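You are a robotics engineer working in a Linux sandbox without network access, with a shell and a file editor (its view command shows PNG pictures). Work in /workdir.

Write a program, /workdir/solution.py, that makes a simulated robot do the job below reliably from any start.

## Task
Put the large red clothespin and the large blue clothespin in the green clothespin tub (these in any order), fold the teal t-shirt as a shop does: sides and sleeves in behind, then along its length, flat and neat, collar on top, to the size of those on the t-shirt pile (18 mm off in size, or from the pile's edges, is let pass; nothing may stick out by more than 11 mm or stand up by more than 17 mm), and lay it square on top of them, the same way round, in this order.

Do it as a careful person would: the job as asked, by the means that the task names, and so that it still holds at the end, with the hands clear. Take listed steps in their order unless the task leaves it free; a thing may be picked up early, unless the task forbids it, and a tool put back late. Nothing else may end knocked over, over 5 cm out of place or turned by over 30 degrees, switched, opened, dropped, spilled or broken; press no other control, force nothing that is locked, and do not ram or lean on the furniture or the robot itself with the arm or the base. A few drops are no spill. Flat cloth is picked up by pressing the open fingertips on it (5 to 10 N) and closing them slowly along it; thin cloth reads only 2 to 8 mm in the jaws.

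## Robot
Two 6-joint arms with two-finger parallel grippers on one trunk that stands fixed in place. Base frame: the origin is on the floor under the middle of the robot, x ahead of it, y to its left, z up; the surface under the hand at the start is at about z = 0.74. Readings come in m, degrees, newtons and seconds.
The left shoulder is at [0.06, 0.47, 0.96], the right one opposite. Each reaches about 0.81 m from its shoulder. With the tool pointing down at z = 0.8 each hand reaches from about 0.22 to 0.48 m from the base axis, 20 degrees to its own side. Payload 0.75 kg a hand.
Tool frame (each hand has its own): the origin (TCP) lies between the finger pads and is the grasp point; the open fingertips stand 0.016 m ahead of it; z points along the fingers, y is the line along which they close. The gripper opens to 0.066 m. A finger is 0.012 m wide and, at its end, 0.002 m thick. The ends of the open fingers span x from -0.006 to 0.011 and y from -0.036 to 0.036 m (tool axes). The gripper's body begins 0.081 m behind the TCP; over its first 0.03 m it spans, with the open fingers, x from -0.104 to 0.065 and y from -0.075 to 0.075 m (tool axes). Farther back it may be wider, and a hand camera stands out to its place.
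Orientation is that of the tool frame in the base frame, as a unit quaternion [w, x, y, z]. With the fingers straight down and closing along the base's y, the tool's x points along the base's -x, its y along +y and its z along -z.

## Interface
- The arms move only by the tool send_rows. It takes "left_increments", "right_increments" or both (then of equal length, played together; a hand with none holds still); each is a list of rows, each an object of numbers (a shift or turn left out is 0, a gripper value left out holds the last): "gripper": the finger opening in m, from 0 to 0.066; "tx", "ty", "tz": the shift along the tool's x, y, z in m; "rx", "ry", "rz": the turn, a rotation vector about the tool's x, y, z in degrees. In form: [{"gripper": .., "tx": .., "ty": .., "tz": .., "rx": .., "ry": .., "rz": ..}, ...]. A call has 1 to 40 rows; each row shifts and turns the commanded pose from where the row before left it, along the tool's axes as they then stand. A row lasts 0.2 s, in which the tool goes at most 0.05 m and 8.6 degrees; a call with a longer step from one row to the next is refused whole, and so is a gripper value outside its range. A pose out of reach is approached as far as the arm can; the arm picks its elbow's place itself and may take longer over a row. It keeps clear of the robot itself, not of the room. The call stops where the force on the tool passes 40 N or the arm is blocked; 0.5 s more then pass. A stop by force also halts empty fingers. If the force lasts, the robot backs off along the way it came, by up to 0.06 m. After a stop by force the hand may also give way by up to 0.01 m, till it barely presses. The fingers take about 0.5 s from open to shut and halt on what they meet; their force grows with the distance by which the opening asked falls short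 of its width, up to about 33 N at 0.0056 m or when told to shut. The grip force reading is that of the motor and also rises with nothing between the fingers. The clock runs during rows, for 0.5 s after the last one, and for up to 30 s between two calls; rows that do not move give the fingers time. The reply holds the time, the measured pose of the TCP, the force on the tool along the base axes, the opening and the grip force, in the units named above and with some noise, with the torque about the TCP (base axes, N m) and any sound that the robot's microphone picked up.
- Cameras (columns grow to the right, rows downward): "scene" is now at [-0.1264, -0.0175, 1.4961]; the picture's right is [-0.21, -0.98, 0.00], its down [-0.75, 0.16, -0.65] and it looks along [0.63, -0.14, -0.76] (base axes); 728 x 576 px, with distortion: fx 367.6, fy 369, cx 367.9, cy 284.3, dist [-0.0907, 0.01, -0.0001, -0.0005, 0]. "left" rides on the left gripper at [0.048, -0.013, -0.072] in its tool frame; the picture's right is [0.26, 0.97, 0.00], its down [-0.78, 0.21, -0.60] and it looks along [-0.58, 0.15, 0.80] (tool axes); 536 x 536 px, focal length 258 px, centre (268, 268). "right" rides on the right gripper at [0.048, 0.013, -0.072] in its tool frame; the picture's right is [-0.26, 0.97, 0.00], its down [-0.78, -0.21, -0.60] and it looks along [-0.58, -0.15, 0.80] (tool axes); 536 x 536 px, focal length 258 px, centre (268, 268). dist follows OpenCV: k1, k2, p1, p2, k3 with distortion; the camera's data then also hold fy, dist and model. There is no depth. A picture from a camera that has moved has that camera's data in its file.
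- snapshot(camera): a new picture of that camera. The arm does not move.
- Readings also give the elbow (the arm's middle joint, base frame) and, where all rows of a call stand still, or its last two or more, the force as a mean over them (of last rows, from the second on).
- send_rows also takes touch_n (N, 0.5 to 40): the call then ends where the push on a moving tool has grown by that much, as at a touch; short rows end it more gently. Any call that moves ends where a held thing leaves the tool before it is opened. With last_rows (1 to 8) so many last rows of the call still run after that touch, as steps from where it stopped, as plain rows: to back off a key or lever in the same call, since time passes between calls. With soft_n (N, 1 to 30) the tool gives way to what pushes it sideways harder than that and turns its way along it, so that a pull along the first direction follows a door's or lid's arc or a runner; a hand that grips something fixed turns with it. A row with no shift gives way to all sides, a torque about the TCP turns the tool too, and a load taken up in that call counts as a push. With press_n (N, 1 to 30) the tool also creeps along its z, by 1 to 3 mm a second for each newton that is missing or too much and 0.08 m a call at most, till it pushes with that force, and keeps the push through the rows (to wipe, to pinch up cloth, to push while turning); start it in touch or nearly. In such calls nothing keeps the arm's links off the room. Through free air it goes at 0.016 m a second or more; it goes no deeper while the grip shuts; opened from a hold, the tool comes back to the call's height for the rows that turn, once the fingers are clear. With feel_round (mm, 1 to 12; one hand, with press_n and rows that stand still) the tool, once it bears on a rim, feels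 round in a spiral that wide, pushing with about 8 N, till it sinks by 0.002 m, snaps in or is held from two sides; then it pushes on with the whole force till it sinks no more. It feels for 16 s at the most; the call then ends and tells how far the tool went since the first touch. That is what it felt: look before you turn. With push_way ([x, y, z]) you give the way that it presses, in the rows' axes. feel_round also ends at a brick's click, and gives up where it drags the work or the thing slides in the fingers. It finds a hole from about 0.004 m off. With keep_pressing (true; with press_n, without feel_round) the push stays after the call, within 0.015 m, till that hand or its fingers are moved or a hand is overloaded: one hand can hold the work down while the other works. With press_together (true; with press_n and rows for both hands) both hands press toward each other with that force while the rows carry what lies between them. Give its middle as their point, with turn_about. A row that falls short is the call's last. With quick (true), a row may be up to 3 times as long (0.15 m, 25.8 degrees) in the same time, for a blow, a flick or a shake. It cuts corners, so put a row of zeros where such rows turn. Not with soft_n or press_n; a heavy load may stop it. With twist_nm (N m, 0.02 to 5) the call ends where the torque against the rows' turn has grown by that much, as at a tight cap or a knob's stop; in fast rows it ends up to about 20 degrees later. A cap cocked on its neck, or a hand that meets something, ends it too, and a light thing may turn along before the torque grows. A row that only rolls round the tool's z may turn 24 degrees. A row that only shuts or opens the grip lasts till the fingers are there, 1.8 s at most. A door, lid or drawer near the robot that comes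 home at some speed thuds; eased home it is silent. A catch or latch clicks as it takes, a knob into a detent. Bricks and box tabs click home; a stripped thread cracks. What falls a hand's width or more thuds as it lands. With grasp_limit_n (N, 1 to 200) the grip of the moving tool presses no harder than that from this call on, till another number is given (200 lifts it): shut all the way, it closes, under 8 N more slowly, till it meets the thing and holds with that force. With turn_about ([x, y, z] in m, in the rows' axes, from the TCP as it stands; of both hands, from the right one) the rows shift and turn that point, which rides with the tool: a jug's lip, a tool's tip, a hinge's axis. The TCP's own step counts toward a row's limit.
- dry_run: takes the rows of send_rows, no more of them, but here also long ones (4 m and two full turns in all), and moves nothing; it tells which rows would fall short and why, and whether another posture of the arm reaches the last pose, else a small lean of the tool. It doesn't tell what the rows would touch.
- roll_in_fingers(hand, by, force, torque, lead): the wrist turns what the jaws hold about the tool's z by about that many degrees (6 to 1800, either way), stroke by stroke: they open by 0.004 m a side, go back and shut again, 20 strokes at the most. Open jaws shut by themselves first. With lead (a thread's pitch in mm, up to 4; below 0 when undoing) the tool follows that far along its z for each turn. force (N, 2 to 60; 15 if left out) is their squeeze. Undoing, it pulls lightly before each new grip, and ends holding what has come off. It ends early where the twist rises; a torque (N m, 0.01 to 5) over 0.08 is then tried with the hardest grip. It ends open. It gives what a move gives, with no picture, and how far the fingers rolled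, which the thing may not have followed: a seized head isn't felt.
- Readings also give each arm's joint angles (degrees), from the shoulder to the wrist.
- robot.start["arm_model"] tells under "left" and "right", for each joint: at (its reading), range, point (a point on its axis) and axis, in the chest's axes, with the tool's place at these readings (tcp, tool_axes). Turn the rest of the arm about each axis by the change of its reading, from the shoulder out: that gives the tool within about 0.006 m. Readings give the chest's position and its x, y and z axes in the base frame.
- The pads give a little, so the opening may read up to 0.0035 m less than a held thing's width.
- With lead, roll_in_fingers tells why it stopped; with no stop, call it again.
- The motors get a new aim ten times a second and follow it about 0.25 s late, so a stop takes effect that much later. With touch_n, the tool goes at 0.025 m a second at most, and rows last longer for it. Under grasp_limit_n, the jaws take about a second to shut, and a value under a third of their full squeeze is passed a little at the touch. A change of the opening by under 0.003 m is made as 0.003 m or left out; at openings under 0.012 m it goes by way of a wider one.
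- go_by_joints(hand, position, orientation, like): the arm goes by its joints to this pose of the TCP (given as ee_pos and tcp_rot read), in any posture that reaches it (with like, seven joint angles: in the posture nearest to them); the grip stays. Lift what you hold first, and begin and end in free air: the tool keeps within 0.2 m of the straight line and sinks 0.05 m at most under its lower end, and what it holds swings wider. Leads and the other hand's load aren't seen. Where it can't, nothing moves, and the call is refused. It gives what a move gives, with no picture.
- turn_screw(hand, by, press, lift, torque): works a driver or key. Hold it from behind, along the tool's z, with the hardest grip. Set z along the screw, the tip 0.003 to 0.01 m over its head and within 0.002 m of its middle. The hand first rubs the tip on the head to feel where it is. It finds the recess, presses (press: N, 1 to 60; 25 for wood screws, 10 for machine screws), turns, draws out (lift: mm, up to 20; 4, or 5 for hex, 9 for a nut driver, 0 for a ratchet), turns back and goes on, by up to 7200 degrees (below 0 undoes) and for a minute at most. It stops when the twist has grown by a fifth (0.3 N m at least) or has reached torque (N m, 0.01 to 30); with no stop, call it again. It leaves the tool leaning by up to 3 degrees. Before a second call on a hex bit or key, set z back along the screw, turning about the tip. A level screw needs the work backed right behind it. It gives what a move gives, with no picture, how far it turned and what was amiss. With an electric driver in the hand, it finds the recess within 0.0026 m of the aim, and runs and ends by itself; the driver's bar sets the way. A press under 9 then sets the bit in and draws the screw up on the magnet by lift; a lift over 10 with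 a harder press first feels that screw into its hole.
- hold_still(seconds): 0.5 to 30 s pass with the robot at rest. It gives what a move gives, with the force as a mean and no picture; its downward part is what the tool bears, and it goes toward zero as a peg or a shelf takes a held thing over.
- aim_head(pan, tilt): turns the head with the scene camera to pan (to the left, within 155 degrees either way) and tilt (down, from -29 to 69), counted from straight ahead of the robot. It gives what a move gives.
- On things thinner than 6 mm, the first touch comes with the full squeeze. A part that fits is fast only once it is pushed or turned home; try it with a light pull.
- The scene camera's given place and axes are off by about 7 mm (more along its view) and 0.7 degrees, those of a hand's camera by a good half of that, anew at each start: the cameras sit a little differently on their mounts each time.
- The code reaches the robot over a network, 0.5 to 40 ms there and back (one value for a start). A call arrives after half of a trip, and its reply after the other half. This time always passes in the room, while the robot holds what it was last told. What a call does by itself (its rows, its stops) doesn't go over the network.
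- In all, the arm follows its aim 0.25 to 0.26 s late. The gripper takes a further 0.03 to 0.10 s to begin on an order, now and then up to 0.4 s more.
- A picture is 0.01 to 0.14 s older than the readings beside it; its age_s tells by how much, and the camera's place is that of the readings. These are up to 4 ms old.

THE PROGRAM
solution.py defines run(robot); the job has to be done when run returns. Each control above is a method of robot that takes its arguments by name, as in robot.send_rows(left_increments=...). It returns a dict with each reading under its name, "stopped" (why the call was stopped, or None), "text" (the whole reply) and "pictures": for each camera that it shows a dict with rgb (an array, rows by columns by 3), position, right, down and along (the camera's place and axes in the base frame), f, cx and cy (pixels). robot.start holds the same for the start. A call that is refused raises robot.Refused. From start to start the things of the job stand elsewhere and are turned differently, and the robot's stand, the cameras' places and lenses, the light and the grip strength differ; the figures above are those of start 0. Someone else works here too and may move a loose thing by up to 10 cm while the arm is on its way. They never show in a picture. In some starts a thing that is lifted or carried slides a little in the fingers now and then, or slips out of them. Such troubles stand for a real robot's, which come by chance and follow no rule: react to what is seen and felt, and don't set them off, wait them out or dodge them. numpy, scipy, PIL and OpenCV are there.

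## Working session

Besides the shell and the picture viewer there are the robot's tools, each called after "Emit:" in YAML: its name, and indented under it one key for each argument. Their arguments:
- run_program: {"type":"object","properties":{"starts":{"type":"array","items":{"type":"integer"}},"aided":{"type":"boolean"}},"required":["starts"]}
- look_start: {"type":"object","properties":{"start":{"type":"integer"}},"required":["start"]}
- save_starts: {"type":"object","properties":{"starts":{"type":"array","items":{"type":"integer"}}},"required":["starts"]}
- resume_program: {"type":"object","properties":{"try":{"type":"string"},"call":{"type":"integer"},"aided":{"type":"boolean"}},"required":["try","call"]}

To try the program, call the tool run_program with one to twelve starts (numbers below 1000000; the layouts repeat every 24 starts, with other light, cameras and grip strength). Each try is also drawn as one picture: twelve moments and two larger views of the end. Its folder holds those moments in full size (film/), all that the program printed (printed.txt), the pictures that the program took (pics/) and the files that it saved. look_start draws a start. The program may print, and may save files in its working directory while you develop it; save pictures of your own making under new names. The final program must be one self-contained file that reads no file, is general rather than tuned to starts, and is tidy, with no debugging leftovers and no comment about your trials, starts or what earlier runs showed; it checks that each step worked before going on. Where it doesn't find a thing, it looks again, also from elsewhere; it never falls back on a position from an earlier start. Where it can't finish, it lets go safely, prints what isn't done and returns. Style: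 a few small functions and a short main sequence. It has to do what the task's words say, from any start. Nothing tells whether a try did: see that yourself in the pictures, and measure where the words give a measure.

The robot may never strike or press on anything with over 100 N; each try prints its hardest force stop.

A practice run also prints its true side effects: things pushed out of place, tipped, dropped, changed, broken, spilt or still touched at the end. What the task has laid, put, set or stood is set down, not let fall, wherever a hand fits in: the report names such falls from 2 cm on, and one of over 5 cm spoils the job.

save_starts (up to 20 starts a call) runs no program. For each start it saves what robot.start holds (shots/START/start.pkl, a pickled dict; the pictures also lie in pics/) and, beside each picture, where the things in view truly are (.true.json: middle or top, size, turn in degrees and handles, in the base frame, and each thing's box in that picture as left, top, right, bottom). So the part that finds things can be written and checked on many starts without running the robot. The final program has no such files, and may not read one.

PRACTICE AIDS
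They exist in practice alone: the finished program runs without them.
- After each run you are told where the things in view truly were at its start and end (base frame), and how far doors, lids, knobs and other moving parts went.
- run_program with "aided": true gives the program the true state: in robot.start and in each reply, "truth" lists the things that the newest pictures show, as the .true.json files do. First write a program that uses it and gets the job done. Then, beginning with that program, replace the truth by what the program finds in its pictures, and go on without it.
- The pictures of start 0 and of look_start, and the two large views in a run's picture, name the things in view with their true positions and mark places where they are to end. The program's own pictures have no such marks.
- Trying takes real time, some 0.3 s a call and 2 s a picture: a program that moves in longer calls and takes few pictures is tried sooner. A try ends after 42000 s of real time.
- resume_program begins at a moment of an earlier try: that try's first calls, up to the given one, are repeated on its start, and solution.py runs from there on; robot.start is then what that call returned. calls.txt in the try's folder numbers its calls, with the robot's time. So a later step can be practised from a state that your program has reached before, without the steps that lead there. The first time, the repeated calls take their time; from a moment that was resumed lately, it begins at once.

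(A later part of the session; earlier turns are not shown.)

```bash
cd /workdir && ls && wc -l src/*.py && cat src/d_shirt.py
```

```text
__pycache__
dev
model
pics
runs
shots
solution.py
src
src023
src_024
src_025
src_026
src_027
src_028
src_029
start0
  153 src/a_geometry.py
  213 src/b_sight.py
  214 src/c_arms.py
  534 src/d_shirt.py
 1114 total

# ---------------------------------------------------------------- pinching cloth

def on_cloth(hand, point, yaw=None):
    """The fingertips on a point of the table, leaning if they can so that both touch it."""
    way = radial(hand, point)
    if yaw is not None and abs(near_angle(yaw, way) - way) < 40:
        way = near_angle(yaw, way)
    pose = reach(hand, point + UP * (TABLE + 0.012), yaw, toward=way)
    return shifted(pose, point + UP * TABLE - tips(pose))


def sunk(poses, opening, depth):
    """The poses with their lower fingertips this far below what they stand on."""
    return {h: landed(pose, opening, tips(pose)[2] - depth) for h, pose in poses.items()}


def pressed(poses, opening, depth, slant):
    """Sunk poses that allow for the arm: it is stiffer near its shoulder, and pressing makes the fingertips creep away from it."""
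    def press(hand, pose):
        down = depth * min(1, apart(pose, SHOULDER[hand]) / 0.46) ** 1.5
        return landed(shifted(pose, -unit(radial(hand, pose)) * slant * down), opening, tips(pose)[2] - down)

    return {h: press(h, pose) for h, pose in poses.items()}


def hover(arms, poses, opening):
    """Holds the open hands just over the cloth and corrects their poses for what the arms lag."""
    low = sunk(poses, opening, 0)
    arms.play(leg(raised(low, 0.075), opening), leg(raised(low, 0.027)))
    return {h: moved(h, pose, (arms.aim[h] - arms.pose(h))[:3] * [0.6, 0.6, 0.8]) for h, pose in poses.items()}


def nip(arms, poses, opening, least, slant=0.0):
    """Presses the open fingertips on the cloth and closes them slowly along it, harder where they catch too little."""
    hands = list(poses)
    for depth in (0.012, 0.018, 0.025):
        arms.play(leg(sunk(poses, opening, -0.015), opening), leg(sunk(poses, opening, -0.003)),
                  leg(pressed(poses, opening, depth - 0.003, slant), step=0.016),
                  leg(pressed(poses, 0.014, depth + 0.003, slant), 0.014, rows=3), leg(pressed(poses, 0, depth, slant), 0.0))
        poses = {h: pose for h, pose in poses.items() if arms.width(h) < least}
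        if not poses or depth > 0.02:
            break
        opening = min(opening + 0.007, 0.066)
        arms.play(leg(sunk(poses, 0, 0), 0.03, rows=2), leg(sunk(poses, opening, -0.03), opening))
    need(all(map(arms.holds, hands)), 'the fingers caught no cloth')


def within_reach(hand, point, scene):
    """The point, or else the nearest one on the cloth's edge that the hand can reach."""
    outline = cloth(scene, TABLE + 0.004 + point[2]) + UP * point[2]
    points = np.vstack([point, inward(outline, outline, 0.012)])
    points = points[(apart(points.T, SHOULDER[hand]) < 0.715) & (points[:, 0] > 0.275)]
    need(len(points), 'the t-shirt is out of reach')
    return points[apart(points.T, point).argmin()]


def pinch(arms, scene, points, yaws=None, least=0.0015):
    """Takes the cloth at these points, which each hand looks for again from close by."""
    points = {h: within_reach(h, point, scene) for h, point in points.items()}
    need(len(points) == 1 or apart(*points.values()) > 0.16 and points['left'][1] > points['right'][1] - 0.18, 'the hands would meet')
    poses = hover(arms, {h: on_cloth(h, point, yaws and yaws[h]) for h, point in points.items()}, 0.042)
    for hand, point in points.items():
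        off = offset(scene, arms.look(hand), point + UP * (TABLE + 0.006), 'teal')
        arms.learn(scene, off)
        poses[hand] = tips_over(moved(hand, poses[hand], off), tips(poses[hand]) + off)
    nip(arms, poses, 0.042, least)
    return {h: at(tips(pose), 0) for h, pose in poses.items()}


def carry(arms, *legs):
    arms.play(*legs)
    need(all(map(arms.holds, HANDS)), 'the t-shirt slipped out')


# ---------------------------------------------------------------- laying the shirt out

def lay_toward(arms, site):
    """Lifts the shirt between both hands and lays it down toward the robot."""
    left, right = (at(tips(arms.aim[h]), 0) for h in HANDS)
    span, angle, yaws = apart(left, right), near_angle(heading(left - right), 90, 360), {h: arms.aim[h][3] for h in HANDS}

    def hold(point, z, part=1.0, lean=0):
        turn = (92 - angle) * part
        return leg(pair(point, span, angle + turn, z, {h: yaws[h] + turn / 2 for h in HANDS}, lean), step=0.04)

    carry(arms, hold((left + right) / 2, 0.9, 0.1), hold([0.48, site.y + 0.06], 1.15, 0.55, 20),
          hold([0.68, site.y], 1.2, lean=20), leg(HANDS, rows=2),
          *(hold([site.near + x, site.y], z) for x, z in ((0.36, 1.1), (0.18, 0.91), (0.04, 0.79), (0, 0.768))))
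    let_go(arms)


def take_trailing(arms, holder, angle):
    """Draws the shirt out with one hand and takes the tip that trails with the other."""
    way = ((0.44, 0.05, 1.0), (0.42, -0.07, 1.28), (0.42, -0.07, 1.28), (0.4, 0.17, 1.07), (0.38, 0.38, 0.86))
    dangle(arms, holder, *([x, y * SIDE[holder], z] for x, y, z in way))
    scene = arms.look()
    outline = cloth(scene)
    pinch(arms, scene, {OTHER[holder]: inward(tip(outline, angle), outline, 0.012)})


def drag(arms, scene, hand, point, to):
    pinch(arms, scene, {hand: point})
    arms.play(leg(raised({hand: arms.aim[hand]}, 0.04)), leg({hand: reach(hand, at(to, 0.775), arms.aim[hand][3])}, step=0.03))
    let_go(arms, hands=[hand])


def spread(arms, site, scene, outline):
    """Draws a heap out by a tip, takes the tip that trails and lays the shirt down between the two."""
    twice, site.handled = site.handled, True
    first = inward(tip(outline, 85), outline, 0.016)
    if apart(first, SHOULDER['left']) > 0.695:
        drag(arms, scene, 'right', first, [0.45, 0.08])
        scene = arms.look()
        outline = cloth(scene)
        first = inward(tip(outline, 85), outline, 0.016)
    pinch(arms, scene, {'left': first}, {'left': heading(first - outline.mean(0)) - 105})
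    holder, angle = 'left', -50
    if twice:
        take_trailing(arms, 'left', -90)
        arms.play(leg({'left': moved('left', arms.aim['left'], -UP * 0.09)}))
        let_go(arms, hands=['left'])
        holder, angle = 'right', 90
    for tries_left in (2, 1, 0):
        try:
            take_trailing(arms, holder, angle)
            return lay_toward(arms, site)
        except Miss:
            if not (tries_left and arms.holds(holder)):
                raise
            let_go(arms, hands=[OTHER[holder]])


def turn_over(arms, site, scene, outline):
    """Lays a shirt that is spread askew down anew, by its far tip and the end that lies farther from it."""
    far = tip(outline, 0)
    end = max(tip(outline, 90), tip(outline, -90), key=lambda point: apart(point, far))
    points = sorted((inward(point, outline, 0.012) for point in (far, end)), key=lambda point: -point[1])
    pinch(arms, scene, dict(zip(HANDS, points)))
    lay_toward(arms, site)


def hem_corners(outline, angle):
    """The hem's corners, shared out so that the hands reach least far."""
    corners = [inward(tip(outline, angle + 180 + aside), outline, 0.008) for aside in (-45, 45)]
    shares = [dict(zip(HANDS, order)) for order in (corners, corners[::-1]) if order[0][1] > order[1][1] - 0.12]
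    return min(shares, key=lambda share: max(apart(share[h], SHOULDER[h]) for h in HANDS))


def draw_left(arms, site, scene, outline):
    """Brings a hem that lies to the right within reach of the left hand."""
    point = inward(tip(outline, 90, 0.03), outline, 0.008)
    drag(arms, scene, 'left', point, [min(point[0], 0.5), min(point[1] + 0.15, site.left - 0.02)])


def lay_by_hem(arms, site, scene, outline, angle):
    """Lets the shirt hang from the hem's corners and lays it down away from the robot."""
    points = pinch(arms, scene, hem_corners(outline, angle))
    span, end = apart(*points.values()), min(site.near + 0.39, 0.685)
    way = ((0.47, 1.0, 20), (0.32, 1.27, 35), (0.2, 1.27, 35), (0.2, 1.27, 35), (0.28, 1.16, 25),
           (end - 0.17, 0.91, 20), (end - 0.04, 0.79, 20), (end, 0.765, 20))
    carry(arms, *(leg(pair([x, site.y * (0.7 - x) / 0.5], span, 90, z, lean=lean), rows=2) for x, z, lean in way))
    let_go(arms)


def lay_by_side(arms, site, scene, outline, angle, side):
    """Takes one side by hem and shoulder and lays it nearest to the robot, the collar to the right."""
    corner, angle = side_line(outline, angle, side)
    u, v = unit(angle), unit(angle + 90) * side
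    neck = collar(outline, corner - v * BODY_WIDTH / 2, angle) if side > 0 else None
    aside = -0.022 if neck is None else (neck - corner) @ v + 0.15
    hem = corner - v * 0.016 + u * (ends(outline, corner, angle, -0.022 * side)[0] + 0.016)
    shoulder = corner + v * (aside - 0.005) + u * (ends(outline, corner, angle, aside * side)[1] - 0.014)
    while apart(hem, SHOULDER['left']) > 0.68 and apart(hem, corner) < 0.08:
        hem = hem + u * 0.003
    while shoulder[0] < site.near and apart(shoulder, corner) > 0.33:
        shoulder = shoulder - u * 0.003
    need(apart(hem, shoulder) > 0.25, 'the side of the t-shirt is not seen')
    pinch(arms, scene, {'left': hem, 'right': shoulder})
    lay_toward(arms, site)


def fold_lines(outline, angle):
    """The frame of a shirt that lies crosswise, taken from its far edge, and its neck (or None)."""
    corner, angle = side_line(outline, angle, 1)
    origin = corner - unit(angle + 90) * BODY_WIDTH / 2
    return origin, angle, collar(outline, origin, angle)


def next_move(scene, outline, moves):
    """The step and its arguments that bring the shirt nearer to lying flat and crosswise, front up; None if it does."""
    (angle, misfit), size = hem_angle(outline), area(outline)
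    if misfit < 0.013 and abs(angle + 90) < 30 and size > 0.11:
        origin, axis, neck = fold_lines(outline, angle)
        straight = size > 0.135 and neck is not None and abs((neck - origin) @ unit(axis + 90)) < 0.04
        if straight and front_rib(scene, neck, axis) > 0.048:
            return None
        if straight or misfit < 0.0095:
            return lay_by_side, angle, 1
    if misfit < 0.008 and abs(angle + 180) < 30 and np.ptp(outline @ unit(angle)) > 0.435:
        return lay_by_side, angle, -1
    if misfit < (0.011 if size > 0.085 else 0.008) and abs(angle + 90) > 30:
        far = unit(angle)[1] > 0.7 and apart(hem_corners(outline, angle)['left'], SHOULDER['left']) > 0.675
        return (draw_left,) if far and draw_left not in moves[-1:] else (lay_by_hem, angle)
    return (turn_over,) if moves and np.ptp(outline[:, 1]) > 0.42 else (spread,)


def lay_out(arms, site):
    moves = []
    while len(moves) < 18:
        scene = arms.look()
        outline = cloth(scene)
        move = next_move(scene, outline, moves)
        if move is None:
            return scene
        step, *args = (spread,) if moves[-4:] == [move[0]] * 4 else move
        moves.append(step)
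        try:
            attempt(arms, 1, step, site, scene, outline, *args)
        except Miss:
            moves.append(step)
    raise Miss('the t-shirt does not come to lie flat')


# ---------------------------------------------------------------- folding

def take_far_fold(arms, scene):
    """Lifts the shirt at hem and shoulder by the line on which its far side is to fold; returns that line's length."""
    outline = cloth(scene)
    origin, angle, neck = fold_lines(outline, hem_angle(outline)[0])
    u, v = unit(angle), unit(angle + 90)
    at_shoulder = FAR_FOLD - 0.003 + (neck - origin) @ v
    points = {'left': origin + v * FAR_FOLD + u * (ends(outline, origin, angle, FAR_FOLD)[0] + 0.014),
              'right': origin + v * at_shoulder + u * (ends(outline, origin, angle, at_shoulder)[1] - 0.017)}
    yaws = {'left': angle, 'right': angle + 180}
    points = pinch(arms, scene, points, yaws, 0.0033)
    span = apart(*points.values()) + 0.014
    carry(arms, leg(pair(sum(points.values()) / 2 - v * 0.04, span, angle + 180, 0.9, yaws), step=0.035))
    return span


def far_fold_at(site, span, x, z, backs=(0, 0), step=0.03):
    """The held line so far beyond the strip's near edge and above the table."""
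    u, v = unit(STRIP_ANGLE), unit(STRIP_ANGLE + 90)
    return leg({h: reach(h, at(site.strip, TABLE + z) + u * along + v * (x + FAR_FOLD - 0.19 - back), STRIP_ANGLE + 90 - 90 * SIDE[h])
                for h, along, back in zip(HANDS, (-0.228, span - 0.228), backs)}, step=step)


def lay_in_z(arms, site, span, wider):
    """Lets the shirt hang from its far fold and lays it down in a Z, so that both sides go in behind."""
    def hold(x, z, step, more=wider, backs=(0, 0.011)):
        return far_fold_at(site, span, x + more, z + more, backs, step)

    carry(arms, far_fold_at(site, span, 0.15, 0.2, step=0.04), hold(0.205, 0.413, 0.04, 0), leg(HANDS, rows=2),
          hold(0.115, 0.358, 0.027, 0), hold(0.035, 0.278, 0.027, 0), hold(-0.05, 0.198, 0.027), hold(-0.035, 0.168, 0.027),
          hold(0.074, 0.116, 0.022, backs=(0, 0)), hold(0.13, 0.066, 0.022, backs=(0, 0)),
          far_fold_at(site, span, 0.19 + 2 * wider, 0.028, step=0.022))


def fold_sides(arms, site, scene):
    span, wider = take_far_fold(arms, scene), STRIP_WIDTH - 0.193
    for _ in range(4):
        lay_in_z(arms, site, span, wider)
        lack = STRIP_WIDTH - np.diff(edges(cloth(arms.look(), TABLE + 0.008), site.strip, STRIP_ANGLE, (-0.04, 0.04))).mean()
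        if abs(lack) < 0.005:
            break
        wider += np.clip(0.8 * lack, -0.015, 0.015)
    let_go(arms, 0.022)


def edges(outline, origin, angle, stations):
    """How far to the left of a line the outline's right and left edges lie, at these distances along it."""
    return np.array([ends(outline, origin + unit(angle) * along, angle + 90, 0) for along in stations])


def strip_of(scene):
    """Outline, direction and cross-fold middle of the shirt with its sides folded in."""
    outline = cloth(scene, TABLE + 0.008)
    corners, angles = zip(*(side_line(outline, STRIP_ANGLE, side, 0.08, 0.36) for side in (1, -1)))
    origin, angle = np.mean(corners, 0), np.mean(angles)
    length = ((outline - origin) @ unit(angle)).max()
    need(length > SHIRT_LENGTH - 0.03 and np.ptp(outline @ unit(angle + 90)) < PILE_WIDTH + 0.03, 'the sides are not folded in')
    middle = origin + unit(angle) * (length / 2 + 0.006)
    return outline, angle, middle + unit(angle + 90) * (edges(outline, middle, angle, (-0.04, 0.04)).mean() - 0.002)


def take_middle(arms, angle, middle):
    """Pinches all layers of the strip on its cross fold; the hands lean apart to come close, and line up by seeing each other."""
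    u, v = unit(angle), unit(angle + 90)
    for span in np.arange(GRIP_SPAN, 0.14, 0.004):
        poses = {h: straddling(h, at(middle, TABLE) + v * s * span / 2, angle, 38, 0, (1, 5, 5)) for h, s in SIDE.items()}
        if sum(SIDE[h] * (pose[:3] + rot(pose).apply(GRIPPER_CORNER)) for h, pose in poses.items()) @ v > 0.008:
            break
    poses = hover(arms, poses, BITE)
    left, right = (tips_aside(arms.look(OTHER[h]), tips(arms.pose(h)), angle, BITE) for h in HANDS)
    ahead = np.clip((left - right) / 2, -0.018, 0.018) - 0.002
    nip(arms, {h: shifted(pose, -u * SIDE[h] * ahead / 2) for h, pose in poses.items()}, BITE, 0.0056, 0.65)


class Hang:
    """The strip as it hangs folded in half between the hands."""

    def __init__(self, arms, angle, middle):
        v = unit(angle + 90)
        self.asides = {h: (tips(arms.pose(h)) - middle) @ v for h in HANDS}
        self.outs = {h: -SIDE[h] * np.degrees(np.arcsin(rot(arms.aim[h]).apply(UP) @ v)) for h in HANDS}
        self.roll, self.wider, self.skew = 22, 0.018, -0.006

    def at(self, point, z, angle, pitch=0, roll=1.0, part=1.0, step=0.03):
        u, v = unit(angle), unit(angle + 90)
        return leg({h: straddling(h, at(point, z) + v * self.asides[h] + (v * self.wider + u * self.skew) * s * part / 2, angle,
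                                  self.outs[h] + roll * self.roll, pitch, (1, 1.2, 3)) for h, s in SIDE.items()}, step=step)

    def over(self, pile, along, height, pitch, roll=1.0, step=0.022):
        return self.at(pile[0] + unit(pile[1]) * (along - PILE_LENGTH / 2), PILE_TOP + height, pile[1], pitch, roll, step=step)


def lift_middle(arms, hang, angle, middle, pile):
    turn = pile[1] - angle
    carry(arms, hang.at(middle, 0.82, angle, roll=0, part=0.5, step=0.02),
          hang.at([0.37, middle[1] - 0.03], 0.99, angle + turn * 0.2, 8, 0.1), hang.at([0.41, 0.03], 1.055, angle + turn * 0.55, 15, 0.2),
          hang.at([0.47, -0.06], 1.06, angle + turn * 0.9, 28, 0.6))


def drape(arms, hang, pile):
    """Lets the hanging ends down behind the pile's far edge and draws the fold nearly to its near edge."""
    carry(arms, hang.over(pile, 0.278, 0.272, 38, step=0.035), leg(HANDS, rows=2), hang.over(pile, 0.278, 0.215, 36),
          hang.over(pile, 0.23, 0.195, 32), hang.over(pile, 0.167, 0.15, 26), hang.over(pile, 0.1, 0.088, 19, 0.8),
          hang.over(pile, 0.06, 0.054, 15, 0.6), hang.over(pile, 0.038, 0.038, 14, 0.5, 0.015))


def to_go(arms, hand, middle, yaw):
    """How far a hand's camera sees the held fold from its place over the pile's near edge."""
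    u, v, cells = unit(yaw), unit(yaw + 90), square(70, 0.001)[:, 50:91]
    edge = at(middle, PILE_TOP - 0.01) - u * 0.112 + v * 0.06 * SIDE[hand]
    points = edge + u * cells[..., :1] + v * cells[..., 1:2]
    seen = points[signs(arms.look(hand), points, 'orange') > 0]
    return tips(arms.pose(hand)) @ u - (np.percentile(seen @ u, 0.5) if len(seen) > 30 else edge @ u) - 0.018


def drape_evenly(arms, hang, pile):
    """Drapes the strip again until its far end has spread and lies in the pile's middle."""
    aim = pile
    for drapes in range(1, 5):
        drape(arms, hang, aim)
        sides = edges(cloth(arms.look(), PILE_TOP + 0.014), *pile, (0.05, 0.07, 0.09))
        aside, width = (sides.max() + sides.min()) / 2, np.ptp(sides)
        if drapes == 4 or abs(aside) < 0.006 and width > PILE_WIDTH + (0.01 if drapes == 1 else -0.006):
            return
        hang.skew = np.clip(hang.skew + aside, -0.022, 0.012)
        aim = aim[0] - unit(pile[1] + 90) * np.clip(0.35 * aside, -0.008, 0.008), pile[1]
        carry(arms, hang.over(aim, 0.1, 0.13, 20, 0.8, 0.04), hang.over(aim, 0.18, 0.21, 31, step=0.04))


def lay_on_pile(arms, strip, pile):
    """Lifts the strip, which folds it in half, and draws it over the pile with the hem's half below."""
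    _, angle, middle = strip
    take_middle(arms, angle, middle)
    hang = Hang(arms, angle, middle)
    lift_middle(arms, hang, angle, middle, pile)
    drape_evenly(arms, hang, pile)
    for part, most, down in ((0.8, 0.035, 0.004), (1.0, 0.012, 0.01)):
        pulls = {h: np.clip(part * to_go(arms, h, *pile), -0.003, most) for h in HANDS}
        arms.play(leg({h: moved(h, arms.aim[h], -unit(pile[1]) * pull - UP * down) for h, pull in pulls.items()}, step=0.01))
    leave_fold(arms)
    pat_flat(arms, *pile)
    check_edges(arms, *pile)


def leave_fold(arms):
    arms.play(leg(HANDS, 0.03, rows=3),
              leg({h: moved(h, arms.aim[h], UP * 0.007 - rot(arms.aim[h]).apply(UP) * 0.035) for h in HANDS}, step=0.014))
    park(arms)


def pat_flat(arms, middle, yaw):
    """Presses the fold and then the rest of the folded shirt down with the open fingertips."""
    spots = ((-0.095, -0.045, 0), (-0.095, 0.045, 0), (-0.075, 0, 0), (-0.05, -0.08, 90), (0.04, -0.085, 90),
             (0.04, 0.085, 90), (-0.05, 0.08, 90), (-0.04, 0, 0), (0.02, 0, 0))
    legs = []
    for u, v, turn in spots:
        pose = reach('right', at(middle + unit(yaw) * u + unit(yaw + 90) * v, 0.8), yaw + turn)
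        above, down = ({'right': landed(pose, 0.066, PILE_TOP + height)} for height in (0.054, 0.002))
        legs += [leg(above, 0.066), leg(down, step=0.02), leg(['right']), leg(above)]
    arms.play(leg(raised(legs[0][0], 0.05)), *legs)
    park(arms, ['right'])


def check_edges(arms, middle, yaw):
    outline = cloth(arms.look(), PILE_TOP + 0.014) - middle
    out = np.array([np.percentile(outline @ unit(yaw + turn), 95) for turn in (0, 180, 90, -90)])
    out -= np.repeat([PILE_LENGTH, PILE_WIDTH], 2) / 2
    need(abs(out).max() < 0.03, 'the t-shirt does not lie square on the pile')


# ---------------------------------------------------------------- the pile

def see_pile(arms):
    """The outline of the pile's top t-shirt."""
    arms.play(leg({'right': reach('right', [0.6, -0.6, 1.12], 0)}))
    scene = arms.look()
    for colour, z in (('orange', PILE_TOP - 0.01), ('teal', PILE_TOP + 0.012)):
        with suppress(Miss):
            outline = cloth(scene, z, colour, GRID[GRID[:, 0, 0] < 0.85][:, GRID[0, :, 1] < 0.05])
            if 0.036 < area(outline) < 0.06:
                return outline
    raise Miss('the t-shirt pile is not seen')


def push_pile(arms, pile, goal, lean, lag):
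    """Pushes the pile's side with both fingertips along the arc that ends at the goal; the hand comes down upright, clear of the wall."""
    (centre, yaw), turn = pile, goal[1] - pile[1]
    chord = (goal[0] - centre) / np.sinc(turn / 360)
    along, across = chord @ unit(yaw + turn / 2), chord @ unit(yaw + turn / 2 + 90)
    side = np.copysign(1, across)
    lever = np.clip((0.008 * np.radians(turn) - side * PILE_WIDTH / 2 * along) / (side * max(abs(across), 0.01)), -0.06, 0.06)

    def at_side(part, gap, height=0.002):
        now, mean = yaw + turn * part, yaw + turn * part / 2
        point = centre + (unit(mean) * along + unit(mean + 90) * across) * part * np.sinc(part * turn / 360)
        point = point + unit(now) * lever - unit(now + 90) * side * (PILE_WIDTH / 2 + gap)
        pose = pose_at(at(point, 0.76), now + 90 * side, lean - 300 * max(gap - 0.006, 0), now + 90 * side)
        pose = moved('right', pose, toward=now)
        opening = min(0.066, 0.007 / (1e-6 + abs(rot(pose).apply([0, 1, 0])[2])))
        pose = landed(tips_over(pose, point), opening, TABLE + 0.002)
        return leg({'right': moved('right', pose, UP * (height - 0.002))}, opening, 0.02 if height < 0.01 else 0.045)

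    arms.play(at_side(0, 0.043, 0.12), at_side(0, 0.043), *(at_side(part, 0.012 - (0.012 + lag) * part) for part in np.linspace(0, 1, 8)),
              at_side(1, 0.037), at_side(1, 0.037, 0.12))


def move_pile(arms, site, goal):
    """The pile goes square to the side that is pushed, so a long way is made of two arcs."""
    lean, lag = (22, 0.011) if site.covered else (15, 0.003)
    for _ in range(7):
        (middle, yaw), stage = site.pile, goal
        way, across = goal[0] - middle, unit(yaw + 90)
        if abs(way @ across) < 0.02:
            return
        if np.linalg.norm(way) > 0.19:
            turned = np.clip(2 * near_angle(heading(way) - 90, 0) - (yaw + goal[1]) / 2, -33, 33)
            stage = middle + unit((yaw + turned) / 2 + 90) * way[1] * 0.55, turned
        with suppress(Miss):
            attempt(arms, 1, push_pile, site.pile, stage, lean, lag)
        site.pile = box(see_pile(arms))
        short = (stage[0] - site.pile[0]) @ across * np.sign(way @ across)
        lag = min(lag + np.clip(short - 0.012, 0, 0.015), 0.035)
    raise Miss('the t-shirt pile does not move')


def put_pile_back(arms, site):
    if site.pile_home:
        move_pile(arms, site, site.pile_home)
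        park(arms, ['right'])
        need(apart(site.pile[0], site.pile_home[0]) < 0.045, 'the pile is not where it stood')


def pull_off(arms, site):
    """Takes a badly laid t-shirt off the pile again."""
    scene = arms.look()
    outline = cloth(scene)
    point = inward(tip(outline, 90), outline, 0.012)
    if apart(point, site.pile[0]) < 0.21:
        point = site.pile[0] + unit(site.pile[1] + 90) * 0.085 + UP * 0.05
    pinch(arms, scene, {'left': point})
    arms.play(leg(raised({'left': arms.aim['left']}, 0.09)))
    lower_in_heap(arms, 'left')
    let_go(arms)
    site.pile, site.covered = box(see_pile(arms)), False


def fold_onto_pile(arms, site):
    """Folds the shirt and lays it on the pile, which is brought within reach of both hands for that."""
    if site.covered:
        attempt(arms, 3, pull_off, site)
    put_pile_back(arms, site)
    fold_sides(arms, site, lay_out(arms, site))
    strip = strip_of(arms.look())
    site.pile = box(see_pile(arms))
    site.pile_home = site.pile_home or site.pile
    move_pile(arms, site, (at([max(0.408, site.near + 0.115), strip[0][:, 1].min() - 0.108], 0), 17))
    site.covered = True
    lay_on_pile(arms, strip, site.pile)


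# ---------------------------------------------------------------- the job

class Site:
    """Where on the table the work is done, and what has become of the shirt, the pile and the tub so far."""

    def __init__(self, arms):
        front, self.left = table_edges(arms.look())
        self.near = max(0.285, front + 0.028)
        self.strip = at([max(0.405, front + 0.165), min(0.14, self.left - 0.26)], 0)
        self.y = np.clip(see_pile(arms)[:, 1].max() + 0.29, 0, 0.06)
        self.handled = self.covered = False
        self.pile = self.pile_home = self.tub_home = None
        park(arms, ['right'])


def stow_pins(arms, site):
    attempt(arms, 4, stow_pin, site, 'red', -0.014)
    attempt(arms, 4, stow_pin, site, 'blue', 0.014)


def clear_room(arms, site):
    site.tub_home = site.tub_home or find(arms, 'green', site)[1]
    aside = min(0.43, site.left - 0.08)
    carry_tub(arms, site, at([0.83 - 0.4 * aside, aside], 0))


def put_tub_back(arms, site):
    if site.tub_home:
        carry_tub(arms, site, site.tub_home[0])


def done(arms, what, tries, step, *args):
    """Whether a part of the job worked; if it did not, the hands have let go and that is printed."""
    try:
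        return attempt(arms, tries, step, *args) or True
    except Miss as trouble:
        print(f'Not done: {what} ({trouble})')


def run(robot):
    arms = Arms(robot)
    robot.aim_head(pan=0, tilt=46)
    park(arms)
    site = done(arms, 'any of the job', 2, Site)
    if site and done(arms, 'the clothespins and the t-shirt', 1, stow_pins, site):
        if done(arms, 'the t-shirt', 3, clear_room, site):
            done(arms, 'the t-shirt', 3, fold_onto_pile, site)
        done(arms, 'putting the pile back', 2, put_pile_back, site)
        done(arms, 'putting the tub back', 3, put_tub_back, site)
```

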